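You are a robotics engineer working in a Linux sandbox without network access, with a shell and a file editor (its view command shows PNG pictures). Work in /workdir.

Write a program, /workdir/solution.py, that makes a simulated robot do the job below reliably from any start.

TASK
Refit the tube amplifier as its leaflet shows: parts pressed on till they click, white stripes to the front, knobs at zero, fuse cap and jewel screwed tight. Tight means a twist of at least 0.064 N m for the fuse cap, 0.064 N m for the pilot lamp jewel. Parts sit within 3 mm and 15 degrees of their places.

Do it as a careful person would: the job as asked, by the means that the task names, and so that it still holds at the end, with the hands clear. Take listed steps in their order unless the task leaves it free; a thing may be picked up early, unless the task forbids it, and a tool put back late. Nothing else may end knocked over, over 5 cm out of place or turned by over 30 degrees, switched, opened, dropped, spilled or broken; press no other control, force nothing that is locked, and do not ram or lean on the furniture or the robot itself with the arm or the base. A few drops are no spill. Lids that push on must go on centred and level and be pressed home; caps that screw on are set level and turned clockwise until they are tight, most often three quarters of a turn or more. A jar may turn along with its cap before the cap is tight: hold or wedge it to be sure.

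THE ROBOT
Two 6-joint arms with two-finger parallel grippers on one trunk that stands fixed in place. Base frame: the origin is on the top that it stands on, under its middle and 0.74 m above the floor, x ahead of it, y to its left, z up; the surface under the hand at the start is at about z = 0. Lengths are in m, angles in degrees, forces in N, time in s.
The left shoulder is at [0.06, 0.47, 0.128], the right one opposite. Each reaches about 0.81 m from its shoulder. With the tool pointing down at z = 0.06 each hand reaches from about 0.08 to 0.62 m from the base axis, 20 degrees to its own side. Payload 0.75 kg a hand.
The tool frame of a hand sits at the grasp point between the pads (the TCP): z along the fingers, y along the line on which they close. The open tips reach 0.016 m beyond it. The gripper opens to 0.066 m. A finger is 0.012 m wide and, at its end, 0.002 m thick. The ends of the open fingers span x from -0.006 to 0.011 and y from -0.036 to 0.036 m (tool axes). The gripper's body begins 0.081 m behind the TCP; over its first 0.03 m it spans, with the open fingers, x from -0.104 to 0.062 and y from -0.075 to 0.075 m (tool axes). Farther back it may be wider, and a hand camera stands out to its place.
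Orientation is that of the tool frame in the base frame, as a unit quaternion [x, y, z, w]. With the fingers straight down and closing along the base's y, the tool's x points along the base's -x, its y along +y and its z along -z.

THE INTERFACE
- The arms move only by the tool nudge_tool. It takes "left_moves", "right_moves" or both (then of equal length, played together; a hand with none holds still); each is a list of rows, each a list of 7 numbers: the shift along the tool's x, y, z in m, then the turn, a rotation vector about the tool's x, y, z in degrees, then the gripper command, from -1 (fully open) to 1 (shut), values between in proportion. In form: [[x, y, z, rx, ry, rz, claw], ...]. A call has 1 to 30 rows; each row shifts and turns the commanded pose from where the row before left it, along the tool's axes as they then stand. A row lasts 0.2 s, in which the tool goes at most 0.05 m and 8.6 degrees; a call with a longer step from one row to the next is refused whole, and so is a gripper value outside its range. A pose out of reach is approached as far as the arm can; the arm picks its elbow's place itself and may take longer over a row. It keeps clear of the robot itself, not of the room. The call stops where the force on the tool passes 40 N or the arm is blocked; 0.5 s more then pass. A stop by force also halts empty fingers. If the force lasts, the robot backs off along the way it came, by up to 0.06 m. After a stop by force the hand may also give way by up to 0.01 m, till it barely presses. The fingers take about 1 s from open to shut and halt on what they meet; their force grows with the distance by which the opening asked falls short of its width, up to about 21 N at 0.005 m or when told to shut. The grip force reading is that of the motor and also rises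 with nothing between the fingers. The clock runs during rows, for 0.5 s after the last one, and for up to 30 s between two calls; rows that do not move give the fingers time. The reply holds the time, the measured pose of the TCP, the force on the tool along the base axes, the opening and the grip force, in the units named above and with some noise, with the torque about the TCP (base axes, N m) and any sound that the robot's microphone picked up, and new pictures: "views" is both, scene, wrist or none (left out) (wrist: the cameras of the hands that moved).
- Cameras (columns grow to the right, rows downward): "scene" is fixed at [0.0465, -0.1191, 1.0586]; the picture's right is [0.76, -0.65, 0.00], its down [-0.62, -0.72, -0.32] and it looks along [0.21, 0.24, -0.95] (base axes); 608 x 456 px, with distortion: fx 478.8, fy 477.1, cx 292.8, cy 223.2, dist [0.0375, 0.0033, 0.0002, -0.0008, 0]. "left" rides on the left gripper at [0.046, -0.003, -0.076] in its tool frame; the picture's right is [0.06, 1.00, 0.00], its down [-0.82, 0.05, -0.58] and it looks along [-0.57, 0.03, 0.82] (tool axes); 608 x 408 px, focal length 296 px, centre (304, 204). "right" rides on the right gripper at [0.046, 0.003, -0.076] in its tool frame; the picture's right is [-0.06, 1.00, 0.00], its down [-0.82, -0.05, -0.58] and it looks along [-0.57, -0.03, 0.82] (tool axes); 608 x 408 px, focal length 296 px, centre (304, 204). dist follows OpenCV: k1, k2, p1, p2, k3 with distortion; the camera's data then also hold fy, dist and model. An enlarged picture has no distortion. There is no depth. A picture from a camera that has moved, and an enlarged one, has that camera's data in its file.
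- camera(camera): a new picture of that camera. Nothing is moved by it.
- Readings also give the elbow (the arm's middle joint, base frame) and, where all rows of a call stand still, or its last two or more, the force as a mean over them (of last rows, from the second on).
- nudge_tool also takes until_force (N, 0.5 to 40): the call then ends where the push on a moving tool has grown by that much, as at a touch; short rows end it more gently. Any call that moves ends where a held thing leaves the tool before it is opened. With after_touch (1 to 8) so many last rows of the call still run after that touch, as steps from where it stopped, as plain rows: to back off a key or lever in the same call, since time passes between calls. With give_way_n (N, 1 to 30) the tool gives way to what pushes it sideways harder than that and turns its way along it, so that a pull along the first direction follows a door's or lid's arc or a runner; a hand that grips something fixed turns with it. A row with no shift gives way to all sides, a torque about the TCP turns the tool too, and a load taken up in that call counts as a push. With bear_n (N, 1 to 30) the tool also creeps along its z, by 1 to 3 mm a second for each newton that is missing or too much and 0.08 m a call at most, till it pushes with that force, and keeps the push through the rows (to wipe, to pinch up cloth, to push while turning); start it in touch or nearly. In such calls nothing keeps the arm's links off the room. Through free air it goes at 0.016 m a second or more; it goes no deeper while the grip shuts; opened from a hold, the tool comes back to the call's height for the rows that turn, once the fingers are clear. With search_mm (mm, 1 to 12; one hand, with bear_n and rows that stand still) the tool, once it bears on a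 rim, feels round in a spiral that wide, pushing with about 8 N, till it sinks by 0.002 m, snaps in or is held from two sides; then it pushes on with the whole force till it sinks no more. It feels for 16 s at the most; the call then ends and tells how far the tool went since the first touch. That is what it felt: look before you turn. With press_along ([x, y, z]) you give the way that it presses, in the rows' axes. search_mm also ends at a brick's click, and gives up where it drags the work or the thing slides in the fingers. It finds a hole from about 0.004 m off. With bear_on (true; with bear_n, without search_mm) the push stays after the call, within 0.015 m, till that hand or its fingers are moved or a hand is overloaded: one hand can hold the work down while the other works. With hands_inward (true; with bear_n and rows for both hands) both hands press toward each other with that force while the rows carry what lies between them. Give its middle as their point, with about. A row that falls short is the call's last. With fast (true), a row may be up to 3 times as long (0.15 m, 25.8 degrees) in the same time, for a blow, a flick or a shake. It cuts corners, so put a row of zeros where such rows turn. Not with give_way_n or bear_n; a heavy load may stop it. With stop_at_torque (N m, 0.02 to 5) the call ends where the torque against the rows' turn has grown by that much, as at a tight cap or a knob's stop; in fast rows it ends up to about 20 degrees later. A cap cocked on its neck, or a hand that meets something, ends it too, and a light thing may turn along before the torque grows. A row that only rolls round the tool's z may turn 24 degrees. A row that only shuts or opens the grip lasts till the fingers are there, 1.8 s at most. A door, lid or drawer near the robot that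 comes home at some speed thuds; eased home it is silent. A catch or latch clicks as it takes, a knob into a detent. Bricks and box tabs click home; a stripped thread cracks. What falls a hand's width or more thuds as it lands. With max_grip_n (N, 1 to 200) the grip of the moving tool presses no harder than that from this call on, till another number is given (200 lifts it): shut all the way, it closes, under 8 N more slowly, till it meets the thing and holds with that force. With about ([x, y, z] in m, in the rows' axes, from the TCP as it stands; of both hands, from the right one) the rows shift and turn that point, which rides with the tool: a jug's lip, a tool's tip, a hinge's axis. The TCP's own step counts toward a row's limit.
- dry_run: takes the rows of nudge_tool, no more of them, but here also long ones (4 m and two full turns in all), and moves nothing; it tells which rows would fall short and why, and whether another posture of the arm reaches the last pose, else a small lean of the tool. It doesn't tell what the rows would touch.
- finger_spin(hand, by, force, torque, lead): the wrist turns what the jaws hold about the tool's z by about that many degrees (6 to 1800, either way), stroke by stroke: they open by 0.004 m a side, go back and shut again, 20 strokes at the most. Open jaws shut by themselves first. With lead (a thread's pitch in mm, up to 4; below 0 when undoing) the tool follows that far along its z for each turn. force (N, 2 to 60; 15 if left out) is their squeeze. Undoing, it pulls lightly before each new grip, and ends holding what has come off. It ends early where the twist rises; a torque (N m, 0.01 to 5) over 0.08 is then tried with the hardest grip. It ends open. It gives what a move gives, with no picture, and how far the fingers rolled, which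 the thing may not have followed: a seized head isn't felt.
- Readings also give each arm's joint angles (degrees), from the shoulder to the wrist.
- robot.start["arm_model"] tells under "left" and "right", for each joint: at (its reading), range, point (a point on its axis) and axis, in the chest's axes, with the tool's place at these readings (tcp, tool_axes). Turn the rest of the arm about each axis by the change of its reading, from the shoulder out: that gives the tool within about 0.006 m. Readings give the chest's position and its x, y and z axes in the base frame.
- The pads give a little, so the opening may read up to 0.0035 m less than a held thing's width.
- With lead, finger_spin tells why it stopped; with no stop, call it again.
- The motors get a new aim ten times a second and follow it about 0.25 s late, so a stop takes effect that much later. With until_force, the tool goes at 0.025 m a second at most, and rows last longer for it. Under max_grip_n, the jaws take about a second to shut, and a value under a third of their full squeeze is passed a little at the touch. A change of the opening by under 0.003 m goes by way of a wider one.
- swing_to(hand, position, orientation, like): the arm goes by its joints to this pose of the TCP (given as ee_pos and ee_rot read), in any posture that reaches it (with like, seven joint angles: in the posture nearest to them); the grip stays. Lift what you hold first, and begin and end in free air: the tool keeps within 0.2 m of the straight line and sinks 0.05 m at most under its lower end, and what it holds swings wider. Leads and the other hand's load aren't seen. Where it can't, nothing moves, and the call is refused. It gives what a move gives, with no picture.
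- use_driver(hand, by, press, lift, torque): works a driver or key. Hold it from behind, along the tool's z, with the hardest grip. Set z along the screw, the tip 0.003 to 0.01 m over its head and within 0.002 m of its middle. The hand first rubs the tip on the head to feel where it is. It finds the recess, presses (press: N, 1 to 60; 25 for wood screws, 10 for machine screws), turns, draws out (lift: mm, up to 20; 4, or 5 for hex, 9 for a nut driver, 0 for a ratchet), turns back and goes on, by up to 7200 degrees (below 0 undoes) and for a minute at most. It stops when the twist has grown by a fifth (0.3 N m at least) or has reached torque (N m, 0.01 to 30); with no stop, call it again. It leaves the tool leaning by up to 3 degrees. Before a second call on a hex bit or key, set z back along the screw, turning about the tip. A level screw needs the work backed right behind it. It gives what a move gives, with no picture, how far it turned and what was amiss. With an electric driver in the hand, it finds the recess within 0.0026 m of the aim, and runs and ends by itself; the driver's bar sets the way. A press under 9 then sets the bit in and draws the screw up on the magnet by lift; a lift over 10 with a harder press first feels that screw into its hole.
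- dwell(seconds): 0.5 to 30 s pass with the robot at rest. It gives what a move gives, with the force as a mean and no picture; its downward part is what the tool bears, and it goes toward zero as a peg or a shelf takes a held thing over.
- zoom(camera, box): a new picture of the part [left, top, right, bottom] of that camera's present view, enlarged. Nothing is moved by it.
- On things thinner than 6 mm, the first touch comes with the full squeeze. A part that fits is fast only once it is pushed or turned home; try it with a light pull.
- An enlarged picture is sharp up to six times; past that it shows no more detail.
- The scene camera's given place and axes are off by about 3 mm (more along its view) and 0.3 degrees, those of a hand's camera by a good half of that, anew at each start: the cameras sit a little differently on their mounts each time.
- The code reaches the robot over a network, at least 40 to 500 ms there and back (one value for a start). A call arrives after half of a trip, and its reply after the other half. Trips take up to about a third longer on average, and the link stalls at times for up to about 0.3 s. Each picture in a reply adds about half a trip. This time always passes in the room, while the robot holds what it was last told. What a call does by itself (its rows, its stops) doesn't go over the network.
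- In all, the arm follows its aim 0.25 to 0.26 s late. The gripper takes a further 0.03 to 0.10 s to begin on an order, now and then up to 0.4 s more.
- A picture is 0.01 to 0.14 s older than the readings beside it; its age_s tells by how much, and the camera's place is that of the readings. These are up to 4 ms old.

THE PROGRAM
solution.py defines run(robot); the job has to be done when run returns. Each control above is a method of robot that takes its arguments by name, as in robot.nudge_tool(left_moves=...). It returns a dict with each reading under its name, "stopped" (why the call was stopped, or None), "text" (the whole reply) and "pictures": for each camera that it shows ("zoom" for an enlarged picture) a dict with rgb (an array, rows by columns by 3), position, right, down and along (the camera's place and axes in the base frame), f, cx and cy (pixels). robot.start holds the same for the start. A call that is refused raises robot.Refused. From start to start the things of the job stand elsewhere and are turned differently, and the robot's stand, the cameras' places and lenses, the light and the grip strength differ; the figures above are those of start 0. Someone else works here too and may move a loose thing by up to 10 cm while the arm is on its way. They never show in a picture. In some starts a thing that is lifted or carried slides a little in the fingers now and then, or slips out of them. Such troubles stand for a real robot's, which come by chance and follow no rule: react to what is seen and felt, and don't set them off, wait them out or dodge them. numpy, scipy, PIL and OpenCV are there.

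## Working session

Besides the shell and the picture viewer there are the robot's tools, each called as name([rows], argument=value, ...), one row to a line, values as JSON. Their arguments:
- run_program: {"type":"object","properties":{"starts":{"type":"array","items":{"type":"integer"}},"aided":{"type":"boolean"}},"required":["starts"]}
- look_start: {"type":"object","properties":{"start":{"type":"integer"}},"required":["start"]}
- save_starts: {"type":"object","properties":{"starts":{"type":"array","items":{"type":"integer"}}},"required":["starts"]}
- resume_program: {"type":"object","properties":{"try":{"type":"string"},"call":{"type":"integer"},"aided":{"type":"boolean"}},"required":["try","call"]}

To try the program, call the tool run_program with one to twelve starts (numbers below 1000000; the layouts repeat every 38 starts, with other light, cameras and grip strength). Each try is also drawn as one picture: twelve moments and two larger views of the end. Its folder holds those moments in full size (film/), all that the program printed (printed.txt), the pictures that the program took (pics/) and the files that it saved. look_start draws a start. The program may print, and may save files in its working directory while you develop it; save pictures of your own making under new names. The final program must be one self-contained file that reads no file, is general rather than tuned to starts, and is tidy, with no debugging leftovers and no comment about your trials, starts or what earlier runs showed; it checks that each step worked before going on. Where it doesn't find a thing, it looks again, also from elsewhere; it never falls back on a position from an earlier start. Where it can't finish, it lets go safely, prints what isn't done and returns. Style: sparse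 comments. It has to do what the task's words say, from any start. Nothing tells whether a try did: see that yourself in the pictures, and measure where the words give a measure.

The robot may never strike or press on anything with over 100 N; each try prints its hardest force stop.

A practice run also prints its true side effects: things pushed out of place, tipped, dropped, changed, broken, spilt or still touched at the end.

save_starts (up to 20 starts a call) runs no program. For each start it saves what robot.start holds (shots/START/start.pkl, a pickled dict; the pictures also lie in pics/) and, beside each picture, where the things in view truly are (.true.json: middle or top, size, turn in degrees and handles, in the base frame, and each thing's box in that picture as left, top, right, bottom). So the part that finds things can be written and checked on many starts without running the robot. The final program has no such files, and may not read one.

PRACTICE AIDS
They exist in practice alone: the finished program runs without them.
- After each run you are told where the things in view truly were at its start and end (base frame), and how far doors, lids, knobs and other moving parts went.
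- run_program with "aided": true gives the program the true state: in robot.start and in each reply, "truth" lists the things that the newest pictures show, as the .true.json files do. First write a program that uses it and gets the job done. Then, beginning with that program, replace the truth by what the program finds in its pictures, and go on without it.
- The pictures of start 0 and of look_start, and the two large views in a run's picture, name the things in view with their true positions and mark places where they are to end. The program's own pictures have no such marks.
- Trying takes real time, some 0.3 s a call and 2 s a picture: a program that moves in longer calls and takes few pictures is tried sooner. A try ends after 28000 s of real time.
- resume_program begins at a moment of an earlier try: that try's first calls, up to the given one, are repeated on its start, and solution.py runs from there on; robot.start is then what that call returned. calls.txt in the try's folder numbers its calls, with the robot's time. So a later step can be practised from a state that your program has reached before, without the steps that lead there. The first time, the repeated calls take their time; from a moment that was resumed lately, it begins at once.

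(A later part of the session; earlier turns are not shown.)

```bash
cd /workdir; wc -l src/*.py; ls runs | tail -15; python tools/sum.py runs/029_start115 runs/029_start120 | cut -c1-260
```

```text
  139 src/a_geom.py
  241 src/b_print.py
   95 src/b_shape.py
  116 src/b_sight.py
  155 src/b_spot.py
  215 src/c_arm.py
  118 src/d_cell.py
  187 src/e_bench.py
   96 src/f_plan.py
  375 src/g_job.py
   39 src/z_dev.py
 1776 total
027_start79
027_start80
028_start76
029_start114
029_start115
029_start116
029_start117
029_start118
029_start119
029_start120
029_start121
029_start122
029_start123
029_start124
029_start125
# 029_start115 t 711 plain 14 | -shield 2 crash fuse 0 
   fuse0 l c17.2 p-32: ex.81 <Traceback (most recent call last):>
# 029_start120 t 1912 plain 19 | -jewel 0 
   capacitor0 r c0.8 p8: ex.61 2.5 P20:-1.3! =-0.7 m-1
   shield1 r c7.8 p0 stage: ex.76 [-0° -3.2 0.4 .86] s4.7
   bulb0 l c1.7 p-8: ex.88 -1.4 -3.1 -3.3 2.3 P5:0.1! =-0.7
   fuse0 l c7.8 p16: ex.59 2.4 2.6 -1.2 2.8 -0.1 3.1 5.6 s-0.2 =0.8
   jewel0 r c12.2 p0: ex.61 1.4 1.6 0.0 -0.1 -0.3 -2.0 -4.8 [-2° -4.5 7.2 .60] <!! t1327 stopped in row 1 (right hand): the held thing left > <TROUBLE stopped in row 1 (right hand): the held thing left t> SURVEY ['jewel']  <TROUBLE no jewel is seen>
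   cap0 r c4.2 p0: ex.46 4.3 roll18+52 tight1109/4.1 =0.6
   knob0 l c0.8 p0: <travel cost 0.11 miss 10> ex.79 5.3 P0:-0.5! =-1.5 m0
   knob4 r c2.5 p8: ex.72 2.1 2.1 6.1 P0:-1.1! =-0.6 m-1
```

```bash
cd /workdir; cat src/g_job.py
```

```text
# ---------------------------------------------------------------- the job

# Parts that go over another one: that part, and the height at which they meet their own socket.
COVERS = dict(shield=('preamp', .0167), jewel=('bulb', .010), cap=('fuse', .019))
AROUND = np.stack(np.mgrid[-16:17, -16:17], -1) * .00025


class Astray(Trouble):
    """A part is not where it was thought to be."""


class Stuck(Trouble):
    """A part does not go into its place."""


class Job:
    def __init__(self, robot):
        self.cell, self.bench = Cell(robot), Bench()
        self.arm, self.load = None, None

    def survey(self):
        self.park()
        views = self.cell.survey(self.cell.learn() if self.cell.chassis is None else ())
        self.bench.chassis = self.cell.chassis
        self.bench.take_stock(views)
        dev_survey(self, views)  #dev

    def park(self):
        if self.arm is not None:
            self.travel(self.arm.tool(PARKED))
            self.arm = None

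    def travel(self, T):
        """Go up, across at the lowest clear height, and down to this pose."""
        arm, here, relief = self.arm, self.arm.tool(), self.bench.relief()
        points, routes = hand_points(round(arm.width, 3)), []
        if self.load is not None:
            points = np.r_[points, apply(self.load.grip, self.load.hull())]
        for z in np.arange(min(here[2, 3], T[2, 3]), .38, .02):
            up, down = (arm.column(P, max(z, P[2, 3])) for P in (here, T))
            if up is None or down is None:
                continue
            for fold in (0, .25, .5):
                via = (up[-1] + down[-1]) / 2 + fold * np.array([0, -1, 1, 0, 0, 0])
                n = int(np.abs((up[-1] - down[-1]) * [3, 3, 2, 1, 1, .6]).max() / .2 + 5 * fold) + 2
                across = np.r_[np.linspace(up[-1], via, n), np.linspace(via, down[-1], n)]
                risk = max(relief.danger(apply(arm.tool(q), points) - .012 * UP) for q in across)
                routes.append((risk + z + .1 * fold, up[1:] + up[-1:] * 2 + [via, down[-1]], down[::-1]))
                if risk == 0:
                    break
            if min(route[0] for route in routes) < z + .02:
                break
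        if not routes:
            raise Trouble('out of reach')
        cost, over, down = min(routes, key=lambda route: route[0])
        for path in (over, down[:1], down[:1]):
            arm.follow(path, rest=2)
            miss = norm((arm.tool() - arm.tool(down[0]))[:3, 3])
            log('travel cost %.2f miss %.0f' % (cost, miss * 1000)) if cost > .5 or miss > .008 else 0  #dev
            if miss < .006:
                break
        if norm(down[0] - down[-1]) > .001:
            arm.follow(down[1:], .025, 2)

    def closeup(self, part, P):
        return self.arm.zoom(apply(P, part.hull(.005)), .3)

    def examine(self, part, H):
        """Look at a part from just over it, with the hand at H in its frame, and correct its pose."""
        kind, shape, lowest = part.kind, part.shape, 0
        if part.hole:
            shape, lowest = RACKED.get(kind, shape), RACK[2] - part.pose[2, 3] - .001
        above = apply(part.pose, part.hull())[:, 2].max() + .018 - apply(part.pose @ H, finger(0, 1))[:, 2].min()
        for _ in range(3):
            self.travel(moved(part.pose @ H, UP * above))
            view = self.closeup(part, part.pose)
            P, score = fit([view], shape.plain, part.pose, SLIDE * [[.005], [.005], [.0012]], lowest)
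            if kind in ('knob', 'capacitor'):
                angle, clear = find_mark([view], kind, P)
                P = P @ pose(rz(angle * (clear > .15)))
            if shape.lines:
                P, score = fit([view], shape, P, [*SLIDE * .0012, about(UP, UP, .03)])
            log('examine', kind, gap(P, part.pose)[2:] * MM[2:], 'score %.2f' % score)  #dev
            keep('ex_' + kind, view, P=P, P0=part.pose, kind=kind)  #dev
            if score < .33:
                break
            shift, part.pose = norm((P - part.pose)[:2, 3]), P
            if shift < .007:
                return above
        raise Astray(f'the {kind} is not where it was seen')

    def take(self, move):
        """Pick up the part of this move; tells whether the move still holds."""
        part, spec = move.part, move.part.spec
        if self.arm is not move.arm:
            self.park()
        arm = self.arm = move.arm
        H, before = hold(spec, move.spin, move.pitch), part.pose
        arm.grip(spec.width + .012, max_grip_n=200)
        above = self.examine(part, H)
        change = gap(part.pose, before)
        if norm(change[3:5]) > .008 or norm(change[:3]) > rad(12):
            return False
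        arm.reach(moved(part.pose @ H, UP * (above - .008)), np.zeros(3), .0022, .008)
        self.grasp(part, H)
        if part.hole:
            self.bench.emptied.append(part.hole)
        arm.lift(.02 if part.hole else .008)
        part.hole = None
        return True

    def grasp(self, part, H):
        arm, spec = self.arm, part.spec
        arm.reach(part.pose @ H, np.zeros(3), .001, .008)
        arm.grip(0)
        log('grip', part.kind, 'w %.1f' % (arm.width * 1000), gap(arm.tool(), part.pose @ H) * MM)  #dev
        if not max(spec.width - .007, .003) < arm.width < spec.width + .002:
            arm.grip(spec.width + .012)
            raise Astray(f'the {part.kind} was missed')
        G = inv(arm.tool()) @ part.pose
        part.grip, part.width, part.place = moved(G, [0, -apply(G, UP * spec.hold)[1], 0]), arm.width, None
        self.load = part

    def holding(self):
        return self.load is not None and self.arm.width > .6 * self.load.width

    def held_view(self):
        view = self.closeup(self.load, self.arm.tool() @ self.load.grip)
        view.T, view.open[:] = self.arm.eye(), 1
        return view

    def refit(self, views):
        """Correct the held part's pose in the hand; it may have slid."""
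        part, G = self.load, self.load.grip
        if not self.holding():
            raise Astray(f'the {part.kind} has slipped out')
        axis, middle, fits = G[:3, 2], G[:3, 2] * part.spec.hold, []
        for slide, tilt in ((.0012, .03), (.005, .12)):
            axes = [*SLIDE * [[slide], [.0007], [slide]], about([0, 1, 0], middle, tilt), about([1, 0, 0], middle, .0005 / part.shape.height)]
            fits.append(fit(views, part.shape, G, axes + [about(axis, axis, .04)] * bool(part.shape.lines)))
        G, score = fits[fits[1][1] > fits[0][1] + .05]
        if part.kind == 'capacitor':
            angle, clear = find_mark(views, part.kind, G)
            G = G @ pose(rz(angle * (clear > .5)))
        log('refit', gap(G, part.grip) * MM, 'wide %.2f score %.2f' % (fits[1][1], score))  #dev
        for v in views[-1:]: keep('held_' + part.kind, v, P=G, P0=part.grip, kind=part.kind)  #dev
        if score > .28:
            part.grip = G

    def foot(self):
        return apply(self.arm.tool(), self.load.grip[:3, 3])

    def release(self, P, place=None, room=.009):
        arm, part = self.arm, self.load
        arm.relax()
        arm.grip(part.spec.width + room, max_grip_n=200)
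        part.pose, part.place, part.grip, self.load = P, place, None, None

    def set_down(self, P):
        """Stand the held part on the bench or in a hole of the rack."""
        self.travel(moved(P @ inv(self.load.grip), UP * .03))
        self.refit([self.held_view()])
        self.hover(P, .005 + (RACK[2] if P[2, 3] > .0035 else 0), .001)
        short = self.arm.lower(self.load.grip[:3, 3], P[2, 3] - .0035)
        log('set down short %.1f' % (short * 1000))  #dev
        self.release(pose(P[:3, :3], [*self.foot()[:2], P[2, 3]]), room=.012)

    def present(self, seat):
        """Hold the part just over its socket; gives its seated pose as this hand sees it."""
        arm, part = self.arm, self.load
        views, offsets = [], []
        for above in part.spec.rim - part.spec.seat + np.array([.04, .014]):
            T = moved(seat @ inv(part.grip), UP * above)
            if views:
                arm.follow(arm.column(T, T[2, 3])[:1], .012, 2)
            else:
                self.travel(T)
            seen = self.cell.offset(arm)
            log('pnp', None if seen is None else (apply(seen, seat[:3, 3]) - seat[:3, 3]) * 1000)  #dev
            offsets += [] if seen is None else [gap(seen @ seat, seat)]
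            views.append(self.held_view())
            self.refit(views)
        return shifted(seat, np.mean(offsets, 0)) if offsets else seat

    def hover(self, S, above, within=.0004):
        """Bring the held part in line with a pose, so far over it."""
        part = self.load
        self.arm.reach(moved(S @ inv(part.grip), UP * above), part.grip[:3, 3], within)
        log('hover', gap(self.arm.tool() @ part.grip, moved(S, UP * above)) * MM)  #dev

    def plunges(self, S, rim, depth, count=14):
        """Try the likeliest spots round the socket in turn; yields how far the foot has sunk under the rim."""
        arm, part, lip = self.arm, self.load, rim - self.load.spec.seat
        square = (AROUND ** 2).sum(-1)
        odds = np.exp(-square / .0008 ** 2) + .06 * np.exp(-square / .0024 ** 2)
        for n in range(count):
            spot = AROUND.reshape(-1, 2)[cv2.GaussianBlur(odds, (0, 0), 3).argmax()]
            spin = (0, 1, -1)[n % 3] * rad(7) * (n > 5 and part.kind in ('power', 'rectifier'))
            self.hover(moved(S @ pose(rz(spin)), [*spot, 0]), lip + .0028)
            arm.lower(part.grip[:3, 3], S[2, 3] + lip - depth)
            reached = self.foot() - S[:3, 3]
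            log('plunge %d aim' % n, spot * 1000, 'at', reached[:2] * 1000, 'depth %.1f' % ((lip - reached[2]) * 1000), arm.heard)  #dev
            yield lip - reached[2]
            odds *= 1 - .85 * np.exp(-(norm(AROUND - reached[:2], axis=-1) / .0011) ** 4)
            arm.relax()
            arm.lift(S[2, 3] + lip + .009 - self.foot()[2], .004, 2)
            self.refit([self.held_view()])
        raise Stuck(f'the {part.kind} does not go in')

    def press(self, tip, height, forces=(5, 10, 15, 20, 24)):
        """Press down to this height, harder and harder, till it clicks."""
        for force in (0, *forces):
            if 'snap' in self.arm.heard:
                break
            self.arm.lower(tip, np.inf if force else height - .001, force)
            above = apply(self.arm.tool(), tip)[2] - height
            log('press %d' % force, '%.1f' % (above * 1000), self.arm.heard)  #dev
            if above > .006 and force >= 10:
                break
        return 'snap' in self.arm.heard

    def plug(self, seat, k):
        S, part = self.present(seat), self.load
        self.arm.heard = ''
        for depth in self.plunges(S, part.spec.rim, .0055):
            if (depth > .0022 or 'snap' in self.arm.heard) and self.press(part.grip[:3, 3], S[2, 3]):
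                return self.release(seat, k)
            self.arm.heard = ''

    def drop_in(self, seat, k):
        """Start the fuse in its bore and let it slide home."""
        arm, S, part = self.arm, self.present(seat), self.load
        H = inv(part.grip)
        for depth in self.plunges(S, part.spec.rim, .005, 24):
            if depth > .002 and arm.lower(part.grip[:3, 3], self.foot()[2] - .006) < .004:
                break
        short = arm.lower(part.grip[:3, 3], S[2, 3] + .005)
        log('fuse short %.1f' % (short * 1000))  #dev
        self.release(seat, k)

    def slide_over(self, seat):
        """Lower the held part over the one in its socket, to just short of its own."""
        spec, neck = self.load.spec, COVERS[self.load.kind][1]
        S = self.present(seat)
        self.arm.heard = ''
        for height in np.linspace(spec.rim, neck, round((spec.rim - neck) / .011), False):
            self.hover(S, height + .003 - spec.seat, .0007)
        return S, neck

    def sleeve(self, seat, k):
        """Let the shield slide onto its skirt, then press it home with the fingertips."""
        arm, part = self.arm, self.load
        S, neck = self.slide_over(seat)
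        for _ in range(5):
            self.hover(S, neck + .003 - part.spec.seat)
            H, R, top = inv(part.grip), arm.tool()[:3, :3], apply(S, UP * part.shape.height)
            tip = np.array([.0025 + .006 * np.clip(-20 * R[2, 0], -1, 1), 0, .016])
            self.release(seat, k)
            arm.lift(top[2] + .022 - apply(arm.tool(), tip)[2], .008)
            arm.grip(.018)
            arm.reach(pose(R, top + .02 * UP - R @ tip), tip, .001)
            short = arm.lower(tip, top[2] + .007)
            log('shield short %.1f' % (short * 1000), arm.heard)  #dev
            clicked = short < .004 and self.press(tip, top[2], (5, 10, 15))
            rest = max(apply(arm.tool(), tip)[2] - top[2], 0)
            arm.relax()
            if clicked:
                return
            arm.lift(.01)
            arm.grip(part.spec.width + .009)
            part.pose = moved(S, UP * rest)
            self.grasp(part, H)
            arm.lift(neck + .008 - part.spec.seat - rest, .004, 2)
            self.refit([self.held_view()])
        raise Stuck('the shield does not go on')

    def screw(self, seat, k):
        arm, part, spec = self.arm, self.load, self.load.spec
        S, neck = self.slide_over(seat)
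        depths = []
        for depth in self.plunges(S, neck, .008):
            depths.append(depth)
            if depth > .0022 or len(depths) > 3 and depth > max(depths) - .0006:
                break
        relief = self.bench.relief(*self.bench.seated(part.kind, k))
        opening = spec.width + .008
        start = pose(swing(arm.tool()[:3, 2], -UP) @ arm.tool()[:3, :3], [*S[:2, 3], arm.tool()[2, 3]]) @ pose(p=[-.002, 0, 0])
        axis = np.array([.002, 0, spec.depth])
        ahead, back = (self.free_roll(relief, start, opening, way) for way in (1, -1))
        log('roll range %.0f %.0f' % (deg(ahead), deg(back)))  #dev
        turned, stroke = 0, ahead
        while turned < rad(1700):
            before = arm.q[5]
            whole = arm.grip(0, stroke, 12, max_grip_n=10, stop_at_torque=.08) if stroke else True
            turned += abs(arm.q[5] - before)
            log('stroke %.0f' % deg(turned), whole, gap(arm.tool(), start)[3:] * 1000, 'w %.1f' % (arm.width * 1000), arm.reply[arm.side + '_torque'][2], arm.heard, 't%.0f' % arm.reply['t'])  #dev
            if not whole:
                arm.relax()
            T = moved(start, -UP * min(turned * .0002, .004)) @ pose(rz(-back))
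            arm.grip(opening, rotvec(arm.tool()[:3, :3].T @ T[:3, :3])[2])
            if norm(apply(arm.tool(), axis) - apply(T, axis)) > .002:
                arm.align(T, axis, .001)
            stroke = ahead + back
            if not whole:
                before = arm.q[5]
                whole = arm.grip(0, min(stroke, rad(25)), 1.5, max_grip_n=200, stop_at_torque=.1)
                log('tighten %.1f' % deg(abs(arm.q[5] - before)), whole, 'after %.0f' % deg(turned), arm.reply[arm.side + '_torque'][2], arm.heard)  #dev
                if not whole:
                    break
                arm.grip(opening, -min(stroke, rad(25)))
        self.release(seat, k)

    def free_roll(self, relief, T, opening, way):
        """How far the open hand can roll this way."""
        points, angle = hand_points(round(opening, 3)), 0
        limit = max(relief.danger(apply(T, points)), 2) + 2
        while angle < rad(50):
            P = T @ pose(rz(way * (angle + rad(2.5))))
            if self.arm.joints(P, 0) is None or relief.danger(apply(P, points)) > limit:
                break
            angle += rad(2.5)
        return angle

    def fit_part(self, kind, k):
        mount = dict(fuse=self.drop_in, shield=self.sleeve, jewel=self.screw, cap=self.screw).get(kind, self.plug)
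        troubles = 0
        for _ in range(12):
            try:
                if self.load is None:
                    if not self.bench.loose(kind):
                        raise Astray(f'no {kind} is seen')
                    move = plan(self.bench, self.cell.arms, self.bench.loose(kind), k)
                    log('=====', kind, k, move.arm.side, 'cost %.1f pitch %.0f' % (move.cost, deg(move.pitch)), move.part.pose[:3, 3], 'stage' if move.place is None else '', 't %.0f' % max(a.reply['t'] for a in self.cell.arms))  #dev
                    if move.cost > 60:
                        return False
                    if not self.take(move):
                        continue
                if move.place is None:
                    self.set_down(move.goal)
                else:
                    mount(move.goal, k)
                    dev_check(self, move.part)  #dev
                    return True
            except Trouble as trouble:
                log('TROUBLE', trouble)  #dev
                dev_trouble(self)  #dev
                troubles += 1
                if self.arm is not None:
                    self.arm.relax()
                if self.holding():
                    if isinstance(trouble, Stuck) or troubles > 1:
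                        self.set_down(self.load.pose)
                        return False  #dev
                    continue
                if self.load is not None:
                    self.bench.parts.remove(self.load)
                    self.load = None
                if troubles > 1 or not dev_may_survey(): return False  #dev
                self.survey()
        return False


def run(robot):
    job = Job(robot)
    job.survey()
    for kind, spec in KINDS.items():
        for k in range(len(spec.places)):
            try:  #dev
                if kind in COVERS and not job.bench.seated(kind, k) or not job.fit_part(kind, k):
                    print('not done:', kind, k)
            except Exception:  #dev
                import traceback; log(traceback.format_exc()); print('crash', kind, k); return  #dev
    job.park()
```

```bash
cd /workdir; cat src/a_geom.py src/c_arm.py src/d_cell.py
```

```text
from collections import namedtuple
from functools import lru_cache

import cv2
import numpy as np
from scipy.ndimage import binary_dilation, label, median_filter
from scipy.spatial.transform import Rotation as Rot

inv, norm, rad, deg = np.linalg.inv, np.linalg.norm, np.radians, np.degrees
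UP = np.array([0., 0, 1])


def rx(a):
    c, s = np.cos(a), np.sin(a)
    return np.array([[1, 0, 0], [0, c, -s], [0, s, c]])


def ry(a):
    c, s = np.cos(a), np.sin(a)
    return np.array([[c, 0, s], [0, 1, 0], [-s, 0, c]])


def rz(a):
    c, s = np.cos(a), np.sin(a)
    return np.array([[c, -s, 0], [s, c, 0], [0, 0, 1]])


def turn(v):
    return cv2.Rodrigues(np.array(v, float))[0]


def rotvec(R):
    v = np.array([R[2, 1] - R[1, 2], R[0, 2] - R[2, 0], R[1, 0] - R[0, 1]]) / 2
    s, c = norm(v), (np.trace(R) - 1) / 2
    if c < -.9:
        return Rot.from_matrix(R).as_rotvec()
    return v * np.arctan2(s, c) / s if s > 1e-12 else v


def swing(a, b):
    """The least turn that takes direction a to b."""
    axis = np.cross(a, b)
    return turn(axis * np.arctan2(norm(axis), a @ b) / (norm(axis) + 1e-12))


def pose(R=np.eye(3), p=(0, 0, 0)):
    T = np.eye(4)
    T[:3, :3], T[:3, 3] = R, p
    return T


def shifted(T, x):
    return pose(turn(x[:3]) @ T[:3, :3], T[:3, 3] + x[3:])


def moved(T, d):
    return pose(T[:3, :3], T[:3, 3] + d)


def about(axis, point, angle):
    """The twist that turns a pose about a point, given from its origin."""
    return angle * np.r_[axis, np.cross(point, axis)]


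def gap(A, B):
    return np.r_[rotvec(A[:3, :3] @ B[:3, :3].T), A[:3, 3] - B[:3, 3]]


def apply(T, X):
    return np.asarray(X) @ T[:3, :3].T + T[:3, 3]


def unit(v):
    return v / norm(v, axis=-1, keepdims=True)


def wrap(a):
    return (a + np.pi) % (2 * np.pi) - np.pi


def first(tries):
    return next((t for t in tries if t is not None), None)


def jacobian(f, x, h=1e-6):
    r = f(x)
    return r, np.stack([(f(x + h * e) - r) / h for e in np.eye(len(x))], 1)


def downward(yaw=0., pitch=0.):
    """Tool pointing down; a positive pitch swings the fingers away from the camera's side."""
    return rz(yaw) @ ry(np.pi - pitch)


# ---------------------------------------------------------------- arm geometry

LIMITS = rad([[-175, -104, 24, -175, -105, -175], [175, 70, 178, 175, 126, 175]])
UPPER, FORE, HAND = np.array([.0596, 0, .3]), .3, .1998


def shoulder(sign):
    return np.array([.06, -.47 * sign, .128])


def chain(sign, q):
    """Tool pose, elbow, wrist and the joint axes."""
    A = rz(sign * q[0]) @ ry(q[1])
    B = A @ ry(q[2])
    C = B @ rz(sign * q[3]) @ ry(q[4])
    elbow = shoulder(sign) + A @ UPPER
    wrist = elbow + FORE * B[:, 2]
    axes = np.array([sign * UP, A[:, 1], A[:, 1], sign * B[:, 2], C[:, 1], sign * C[:, 2]])
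    return pose(C @ rz(sign * q[5]), wrist + HAND * C[:, 2]), elbow, wrist, axes


def solve(sign, T, margin=rad(3)):
    """Joint angles for a tool pose, or None."""
    w = T[:3, 3] - HAND * T[:3, 2] - shoulder(sign)
    waist, upper, bend = np.arctan2(w[1], w[0]), norm(UPPER), np.arctan2(UPPER[0], UPPER[2])
    c = (w @ w - upper ** 2 - FORE ** 2) / (2 * upper * FORE)
    if abs(c) > .995:
        return None
    e = np.arccos(c)
    lift = np.arctan2(norm(w[:2]), w[2]) - np.arctan2(FORE * np.sin(e), upper + FORE * c) - bend
    M = (rz(waist) @ ry(lift + e + bend)).T @ T[:3, :3]
    q = np.array([sign * waist, lift, e + bend, sign * np.arctan2(M[1, 2], M[0, 2]),
                  np.arccos(np.clip(M[2, 2], -1, 1)), sign * np.arctan2(M[2, 1], -M[2, 0])])
    ok = (q > LIMITS[0] + margin).all() and (q < LIMITS[1] - margin).all()
    return q if ok and q[4] > rad(15) and abs(q[3]) < rad(115) else None


def weight_torque(sign, q):
    T, elbow, wrist, axes = chain(sign, q)
    base = shoulder(sign)
    hand = .7 * apply(T, [-.01, 0, -.12])
    fore = .35 * (elbow + wrist)
    upper = .8 * (.3 * base + .7 * elbow)
    lever = np.array([0 * base, hand + fore + upper - 2.2 * base, hand + fore - 1.4 * elbow] + [hand - .7 * wrist] * 3)
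    return 9.8 * (lever[:, 0] * axes[:, 1] - lever[:, 1] * axes[:, 0])


# ---------------------------------------------------------------- the arms

# Unknowns of an arm: joint offsets, turn and shift of its camera, sag of the joints under weight.
SPREAD = np.r_[.015, .015, .02, .03, .03, .04, [.003] * 3, [.002] * 3, 1e-6, .002, .004, .004, .006, 1e-6]
GIVE = rad([.5, .112, .17, 1., .55, 2.4])
SLACK, LOADED_SLACK = rad([.15, .18, .33, .12, .17, .19]), rad([0, .095, 0, 0, 0, 0])


class Trouble(Exception):
    pass


class Arm:
    def __init__(self, robot, side):
        self.robot, self.side, self.sign = robot, side, 1 if side == 'right' else -1
        self.errors = np.zeros(len(SPREAD))
        self.claw, self.bias, self.heard = -1., np.zeros(6), ''
        self.read(robot.start)
        self.aim = chain(self.sign, self.q - self.droop(self.q))[0]
        self.mount = inv(self.reading) @ reported(robot.start['pictures'][side])

    def read(self, reply):
        get = lambda key: np.array(reply[f'{self.side}_{key}'])
        self.reply, self.width, self.force = reply, float(get('width')), get('wrist_force')
        told, T = rad(np.delete(get('joint angles'), 2)), pose(Rot.from_quat(get('ee_rot')).as_matrix(), get('ee_pos'))

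        def misfit(q):
            F, elbow = chain(self.sign, q)[:2]
            return np.r_[(q - told) / .0005, gap(F, T) / np.repeat([.0006, .0001], 3), (elbow - get('elbow')) / .0002]

        r, J = jacobian(misfit, told)
        self.q = told - np.linalg.lstsq(J, r, rcond=None)[0]
        self.reading = chain(self.sign, self.q)[0]

    def tool(self, q=None, errors=None):
        """True tool pose at these joint readings."""
        q, e = self.q if q is None else q, self.errors if errors is None else errors
        return chain(self.sign, q + e[:6] + e[12:] * weight_torque(self.sign, q))[0]

    def eye(self, errors=None):
        return shifted(self.mount, (self.errors if errors is None else errors)[6:12])

    def joints(self, T, margin=rad(3)):
        """Joint readings that give this true tool pose, or None."""
        q = solve(self.sign, T, -rad(8))
        if q is not None:
            q = q - self.errors[:6] - self.errors[12:] * weight_torque(self.sign, q)
            if (q > LIMITS[0] + margin).all() and (q < LIMITS[1] - margin).all():
                return q

    def nearest(self, T, q):
        for _ in range(3):
            r, J = jacobian(lambda x: gap(chain(self.sign, x)[0], T), q)
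            q = q - np.linalg.solve(J.T @ J + 1e-7 * np.eye(6), J.T @ r)
        return q

    def view(self, pic):
        q = self.nearest(reported(pic) @ inv(self.mount), self.q)
        view = View(pic, self.tool(q) @ self.eye(), q)
        for side in (-1, 1):
            view.cover(apply(self.tool(q), finger(self.width + .001, side)))
        return view

    def look(self):
        return self.view(self.robot.camera(camera=self.side)['pictures'][self.side])

    def zoom(self, points, margin=.1):
        return self.view(enlarge(self.robot, self.side, self.tool() @ self.eye(), points, margin))

    def vantage(self, target, yaw, height=.33):
        """Joint readings from which the camera has this point in the part of its picture that the fingers leave free."""
        ray = rz(yaw) @ [np.sin(rad(13)), 0, -np.cos(rad(13))]
        eye = target + ray * (height - target[2]) / ray[2]
        for _ in range(50):
            R = swing(ray, unit(target - eye)) @ downward(yaw)
            T = pose(R, eye - R @ self.mount[:3, 3])
            q = self.joints(T, rad(8))
            if q is not None and T[0, 3] < .52:
                return q
            eye[:2] += .01 * unit(shoulder(self.sign)[:2] + [.2, .1 * self.sign] - eye[:2])

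    def send(self, aims, **options):
        """Run through these aims (poses as the motors read them), a row each."""
        for i in range(0, len(aims), 30):
            rows, last = [], self.aim
            for T in aims[i:i + 30]:
                D = inv(last) @ T
                rows.append([*map(float, D[:3, 3]), *map(float, deg(rotvec(D[:3, :3]))), float(self.claw)])
                last = T
            self.aim = last
            self.read(self.robot.nudge_tool(**{self.side + '_moves': rows}, **options))
            self.heard += ''.join(line for line in self.reply['text'].splitlines() if line.startswith('heard'))
            note(self)  #dev
            if self.reply['stopped']:
                self.aim, self.bias = self.reading, np.zeros(6)
                if 'torque grew' in self.reply['stopped']:
                    return False
                raise Trouble(self.reply['stopped'])
        return True

    def droop(self, q):
        return weight_torque(self.sign, q) * GIVE

    def slack(self, q):
        return SLACK + LOADED_SLACK * np.abs(weight_torque(self.sign, q))

    def between(self, a, b, step):
        """Poses from joint angles a to b, a row apart."""
        d = gap(chain(self.sign, b)[0], chain(self.sign, a)[0])
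        n = int(max(norm(d[3:]) / step, np.abs(b - a).max() / rad(8))) + 1
        while True:
            leg = [chain(self.sign, a + (b - a) * k / n)[0] for k in range(n + 1)]
            steps = np.array([gap(y, x) for x, y in zip(leg, leg[1:])])
            if norm(steps[:, 3:], axis=1).max() < .048 and norm(steps[:, :3], axis=1).max() < rad(8.4):
                return leg[1:]
            n += 1

    def follow(self, path, step=.035, rest=0, free=True, push=0.):
        """Move through these joint readings, leading each joint by its friction."""
        aims, last, aimed = [], self.q, self.nearest(self.aim, self.q)
        start, lead, run = self.q, aimed - self.q + self.droop(self.q) - self.bias, np.zeros(6)
        for q in path:
            d = q - last
            going = np.abs(d) > rad(.02)
            run = np.where(going, np.where(d * run > 0, run + d, d), run)
            turned = np.where(going, np.sign(d) * self.slack(q), lead)
            if (np.abs(turned - lead) > self.slack(q)).any():
                aimed, before = aimed + (turned - lead) * .8, aimed
                aims += self.between(before, aimed, .035)
            lead, last, before = turned, q, aimed
            aimed = q + lead + self.bias - self.droop(q)
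            aims += self.between(before, aimed, step)
        if push:
            J = jacobian(lambda x: chain(self.sign, x)[0][2, 3:], last)[1][0]
            aims += self.between(aimed, aimed - GIVE * J * push, .003)
        self.send(aims + aims[-1:] * rest)
        if free:
            slid = (np.abs(run) > rad(.15)) & (np.abs(self.q - start) > rad(.08)) | (run != 0) & (np.abs(run) < rad(1))
            self.bias = self.bias + np.where(slid, .3, 0) * (last - self.q)
            offset = aimed - self.q + self.droop(self.q)
            self.bias = np.clip(self.bias, offset - 1.5 * self.slack(last), offset + 1.5 * self.slack(last))
            if (np.abs(self.bias) > self.slack(last) + rad(.2)).any():
                self.aim, self.bias = chain(self.sign, aimed - self.bias)[0], np.zeros(6)

    def line(self, T, step=.003, rest=1, **options):
        """Move the tool straight to this true pose."""
        start = self.tool()
        d = gap(T, start)
        n = int(max(norm(d[3:]) / .02, norm(d[:3]) / rad(8))) + 1
        path = [self.joints(shifted(start, d * k / n), -rad(2)) for k in range(1, n + 1)]
        if path[-1] is None:
            raise Trouble('out of reach')
        self.follow([q for q in path if q is not None], step, rest, **options)

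    def within_reach(self, T, tip=np.zeros(3), leans=np.r_[0:6:.5, 6:70:2]):
        """This pose, leant outward about a point of the tool as far as the arm needs, or None."""
        axis, point = np.cross(unit((T[:3, 3] - shoulder(self.sign)) * [1, 1, 0]), UP), apply(T, tip)
        turns = (turn(axis * rad(lean)) @ T[:3, :3] for lean in leans)
        return first(P if self.joints(P, 0) is not None else None for P in (pose(R, point - R @ tip) for R in turns))

    def column(self, T, height):
        """Joint readings from this pose straight up to a height, or None."""
        path = []
        for z in np.linspace(T[2, 3], height, int(abs(height - T[2, 3]) / .025) + 2):
            P = self.within_reach(pose(T[:3, :3], [*T[:2, 3], z]))
            if P is None:
                return None
            path.append(self.joints(P, 0))
        return path

    def reach(self, T, tip, within, step=.003):
        """Go to a pose, and closely with this point of the tool."""
        T = self.within_reach(T, tip)
        if T is None:
            raise Trouble('out of reach')
        if norm(apply(self.tool(), tip) - apply(T, tip)) > within or norm(gap(self.tool(), T)[:3]) > rad(1.2):
            self.line(T, step)
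        self.align(T, tip, within)

    def lift(self, height, step=.005, rest=0):
        self.follow(self.column(self.tool(), self.tool()[2, 3] + height)[1:], step, rest, free=False)

    def align(self, T, tip, within):
        """Bring a point of the tool to its place in this pose; the last bit is taken up in the wrist."""
        goal = apply(T, tip)
        for k in range(9):
            miss = apply(self.tool(), tip) - goal
            if norm(miss[:2]) < within * (1 + k / 8) and abs(miss[2]) < .002:
                return
            q = self.joints(T, -rad(2))
            if q is None or norm(miss[:2]) > .003 or norm(gap(self.tool(), T)[:2]) > rad(1.2):
                self.line(T)
                continue
            kept = 1 if abs(miss[2]) > .002 else 3
            q[:kept] = self.q[:kept]
            for _ in range(2):
                miss, J = jacobian(lambda x: apply(self.tool(x), tip) - goal, q)
                q[3:5] -= np.linalg.lstsq(J[:2, 3:5], miss[:2], rcond=None)[0]
            self.follow([np.where(np.abs(q - self.q) * .25 < .6 * within, self.q, q)], .003, 1)

    def lower(self, tip, height, push=0.):
        """Move straight down till a point of the tool is at this height; gives how far it stays above."""
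        above = lambda: apply(self.tool(), tip)[2] - height
        self.line(moved(self.tool(), -UP * max(above(), .0005)), rest=2 if push else 1, free=False, push=push)
        return above()

    def relax(self):
        self.send(self.between(self.nearest(self.aim, self.q), self.q + self.bias - self.droop(self.q), .004))

    def grip(self, opening, roll=0., step=22, **options):
        """Set the fingers, then turn clockwise by the last joint alone; tells whether it went the whole way."""
        self.claw, n = float(np.clip(1 - 2 * opening / .066, -1, 1)), int(np.ceil(abs(roll) / rad(step)))
        return self.send([self.aim @ pose(rz(angle)) for angle in np.linspace(0, roll, n + 1)], **options)

PARKED, AWAY = rad([10, -30, 110, 0, 85, 10]), rad([-50, -45, 105, 0, 85, 0])
# Yaw and pitch of the hand, distance and slant of its camera, and the point of the deck that it looks at.
POSTURES = [(0, 10, .3, 25, 0, 0), (-60, 20, .24, 25, 0, .04), (-100, -5, .24, 20, -.03, .06), (-50, -20, .22, 5, -.03, .06),
            (20, 25, .24, 40, -.02, .04), (-30, 45, .26, 60, -.02, .02), (-70, 5, .19, 15, -.04, .09), (10, -5, .19, 10, -.05, .09)]
LANES = (.38, .17), (-.28, -.07)


class Cell:
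    """Both arms and the chassis, fitted to the pictures of its print."""

    def __init__(self, robot):
        self.robot, self.print = robot, Print()
        self.arms = [Arm(robot, 'left'), Arm(robot, 'right')]
        self.chassis, self.sightings = None, []

    def sight(self, arm, view, rough=False):
        guesses = self.print.search(view) if self.chassis is None else [self.chassis]
        if rough and self.chassis is not None:
            guesses = guesses + self.print.search(view)
        for C in guesses:
            found = self.print.locate(view, inv(C) @ view.T, rough)
            if found:
                T, cov, _ = found
                whiten = np.linalg.cholesky(inv(4 * cov + np.diag(np.repeat([.001, .0003], 3) ** 2))).T
                self.sightings.append((arm, view.q, T, whiten))
                if self.chassis is None:
                    C = view.T @ inv(T)
                    self.chassis = pose(rz(np.arctan2(C[1, 0], C[0, 0])), [*C[:2, 3], DECK])
                return T

    def calibrate(self):
        spread = np.r_[1, 1, 1, SPREAD, SPREAD]
        C = self.chassis
        x = np.r_[C[:2, 3], np.arctan2(C[1, 0], C[0, 0]), self.arms[0].errors, self.arms[1].errors]
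        n = len(SPREAD)
        for _ in range(3):
            A, b = np.diag(spread ** -2), x / spread ** 2
            for arm, q, T, whiten in self.sightings:
                k = np.r_[0:3, 3 + n * self.arms.index(arm) + np.arange(n)]
                r, J = jacobian(lambda y: whiten @ gap(
                    inv(pose(rz(y[2]), [*y[:2], DECK])) @ arm.tool(q, y[3:]) @ arm.eye(y[3:]), T), x[k])
                w = 1 / (1 + r @ r / 25) if _ else 1
                A[np.ix_(k, k)] += w * J.T @ J
                b[k] += w * J.T @ r
            x = x - np.linalg.solve(A, b)
        self.chassis = pose(rz(x[2]), [*x[:2], DECK])
        self.arms[0].errors, self.arms[1].errors = x[3:3 + n], x[3 + n:]
        self.cov = inv(A)

    def learn(self):
        """Views of the chassis from many postures, by which the arms are calibrated."""
        views = []
        for arm in self.arms:
            arm.follow([PARKED])
        for arm in self.arms:
            for yaw, pitch, distance, slant, x, y in POSTURES:
                target = apply(pose(p=[.35, .03, DECK]) if self.chassis is None else self.chassis, [x, -arm.sign * y, 0])
                yaw = rad(-arm.sign * yaw)
                R = downward(yaw, rad(pitch))
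                p = target - distance * rz(yaw) @ [np.sin(rad(slant)), 0, -np.cos(rad(slant))] - R @ arm.mount[:3, 3]
                p[2] = max(p[2], .17)
                inward = unit((shoulder(arm.sign) - p) * [1, 1, 0])
                q = first(arm.joints(pose(R, p + k * .01 * inward)) for k in range(30))
                if q is not None:
                    arm.follow([q], rest=4)
                    views.append((arm, arm.look()))
                    if self.sight(*views[-1], True) is not None:
                        self.calibrate()
            arm.follow([PARKED])
        return views

    def survey(self, taken=()):
        """Views of the whole bench from both hands and from the fixed camera."""
        taken = list(taken)
        for arm, lanes in zip(self.arms, LANES):
            for j, y in enumerate(lanes):
                for x in (.13, .22, .31, .4, .5, .6)[::1 - 2 * j]:
                    q = arm.vantage(np.array([x, y, 0]), rad(25 * j) * arm.sign)
                    if q is not None:
                        arm.follow([q], rest=3)
                        taken.append((arm, arm.look()))
                        self.sight(*taken[-1])
            arm.follow([AWAY])
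        self.calibrate()
        for arm, view in taken:
            view.T = arm.tool(view.q) @ arm.eye()
        cameras = [[view for owner, view in taken if owner is arm] for arm in self.arms] + [self.overview()]
        for views in filter(None, cameras):
            wood = bench_hue(views)
            for view in views:
                view.wood = wood
        return sum(cameras, [])

    def overview(self):
        """Enlarged pictures from the fixed camera, placed by the print on the deck."""
        def tile(points):
            pic = enlarge(self.robot, 'scene', reported(self.robot.start['pictures']['scene']), points, 0)
            return View(pic, reported(pic))

        deck = tile(apply(self.chassis, corners([-.095, -.15, 0], [.095, .15, 0])))
        found = first(self.print.locate(deck, inv(self.chassis) @ deck.T, rough, [.006, .004]) for rough in (False, True))
        if found is None:
            return []
        mend = self.chassis @ found[0] @ inv(deck.T)
        views = [deck] + [tile(corners([x, y, 0], [x + .21, y + .31, .05])) for x in (.06, .27, .48) for y in (-.38, -.07, .24)]
        for view in views:
            view.T = mend @ view.T
            for arm in self.arms:
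                for hull in arm_hulls(arm.sign, arm.q):
                    view.cover(hull)
        return views

    def offset(self, arm):
        """How far the chassis, as this hand now sees it, lies from where it is reckoned; None if the print is not seen."""
        view = arm.look()
        T = self.sight(arm, view)
        return None if T is None else view.T @ inv(self.chassis @ T)
```

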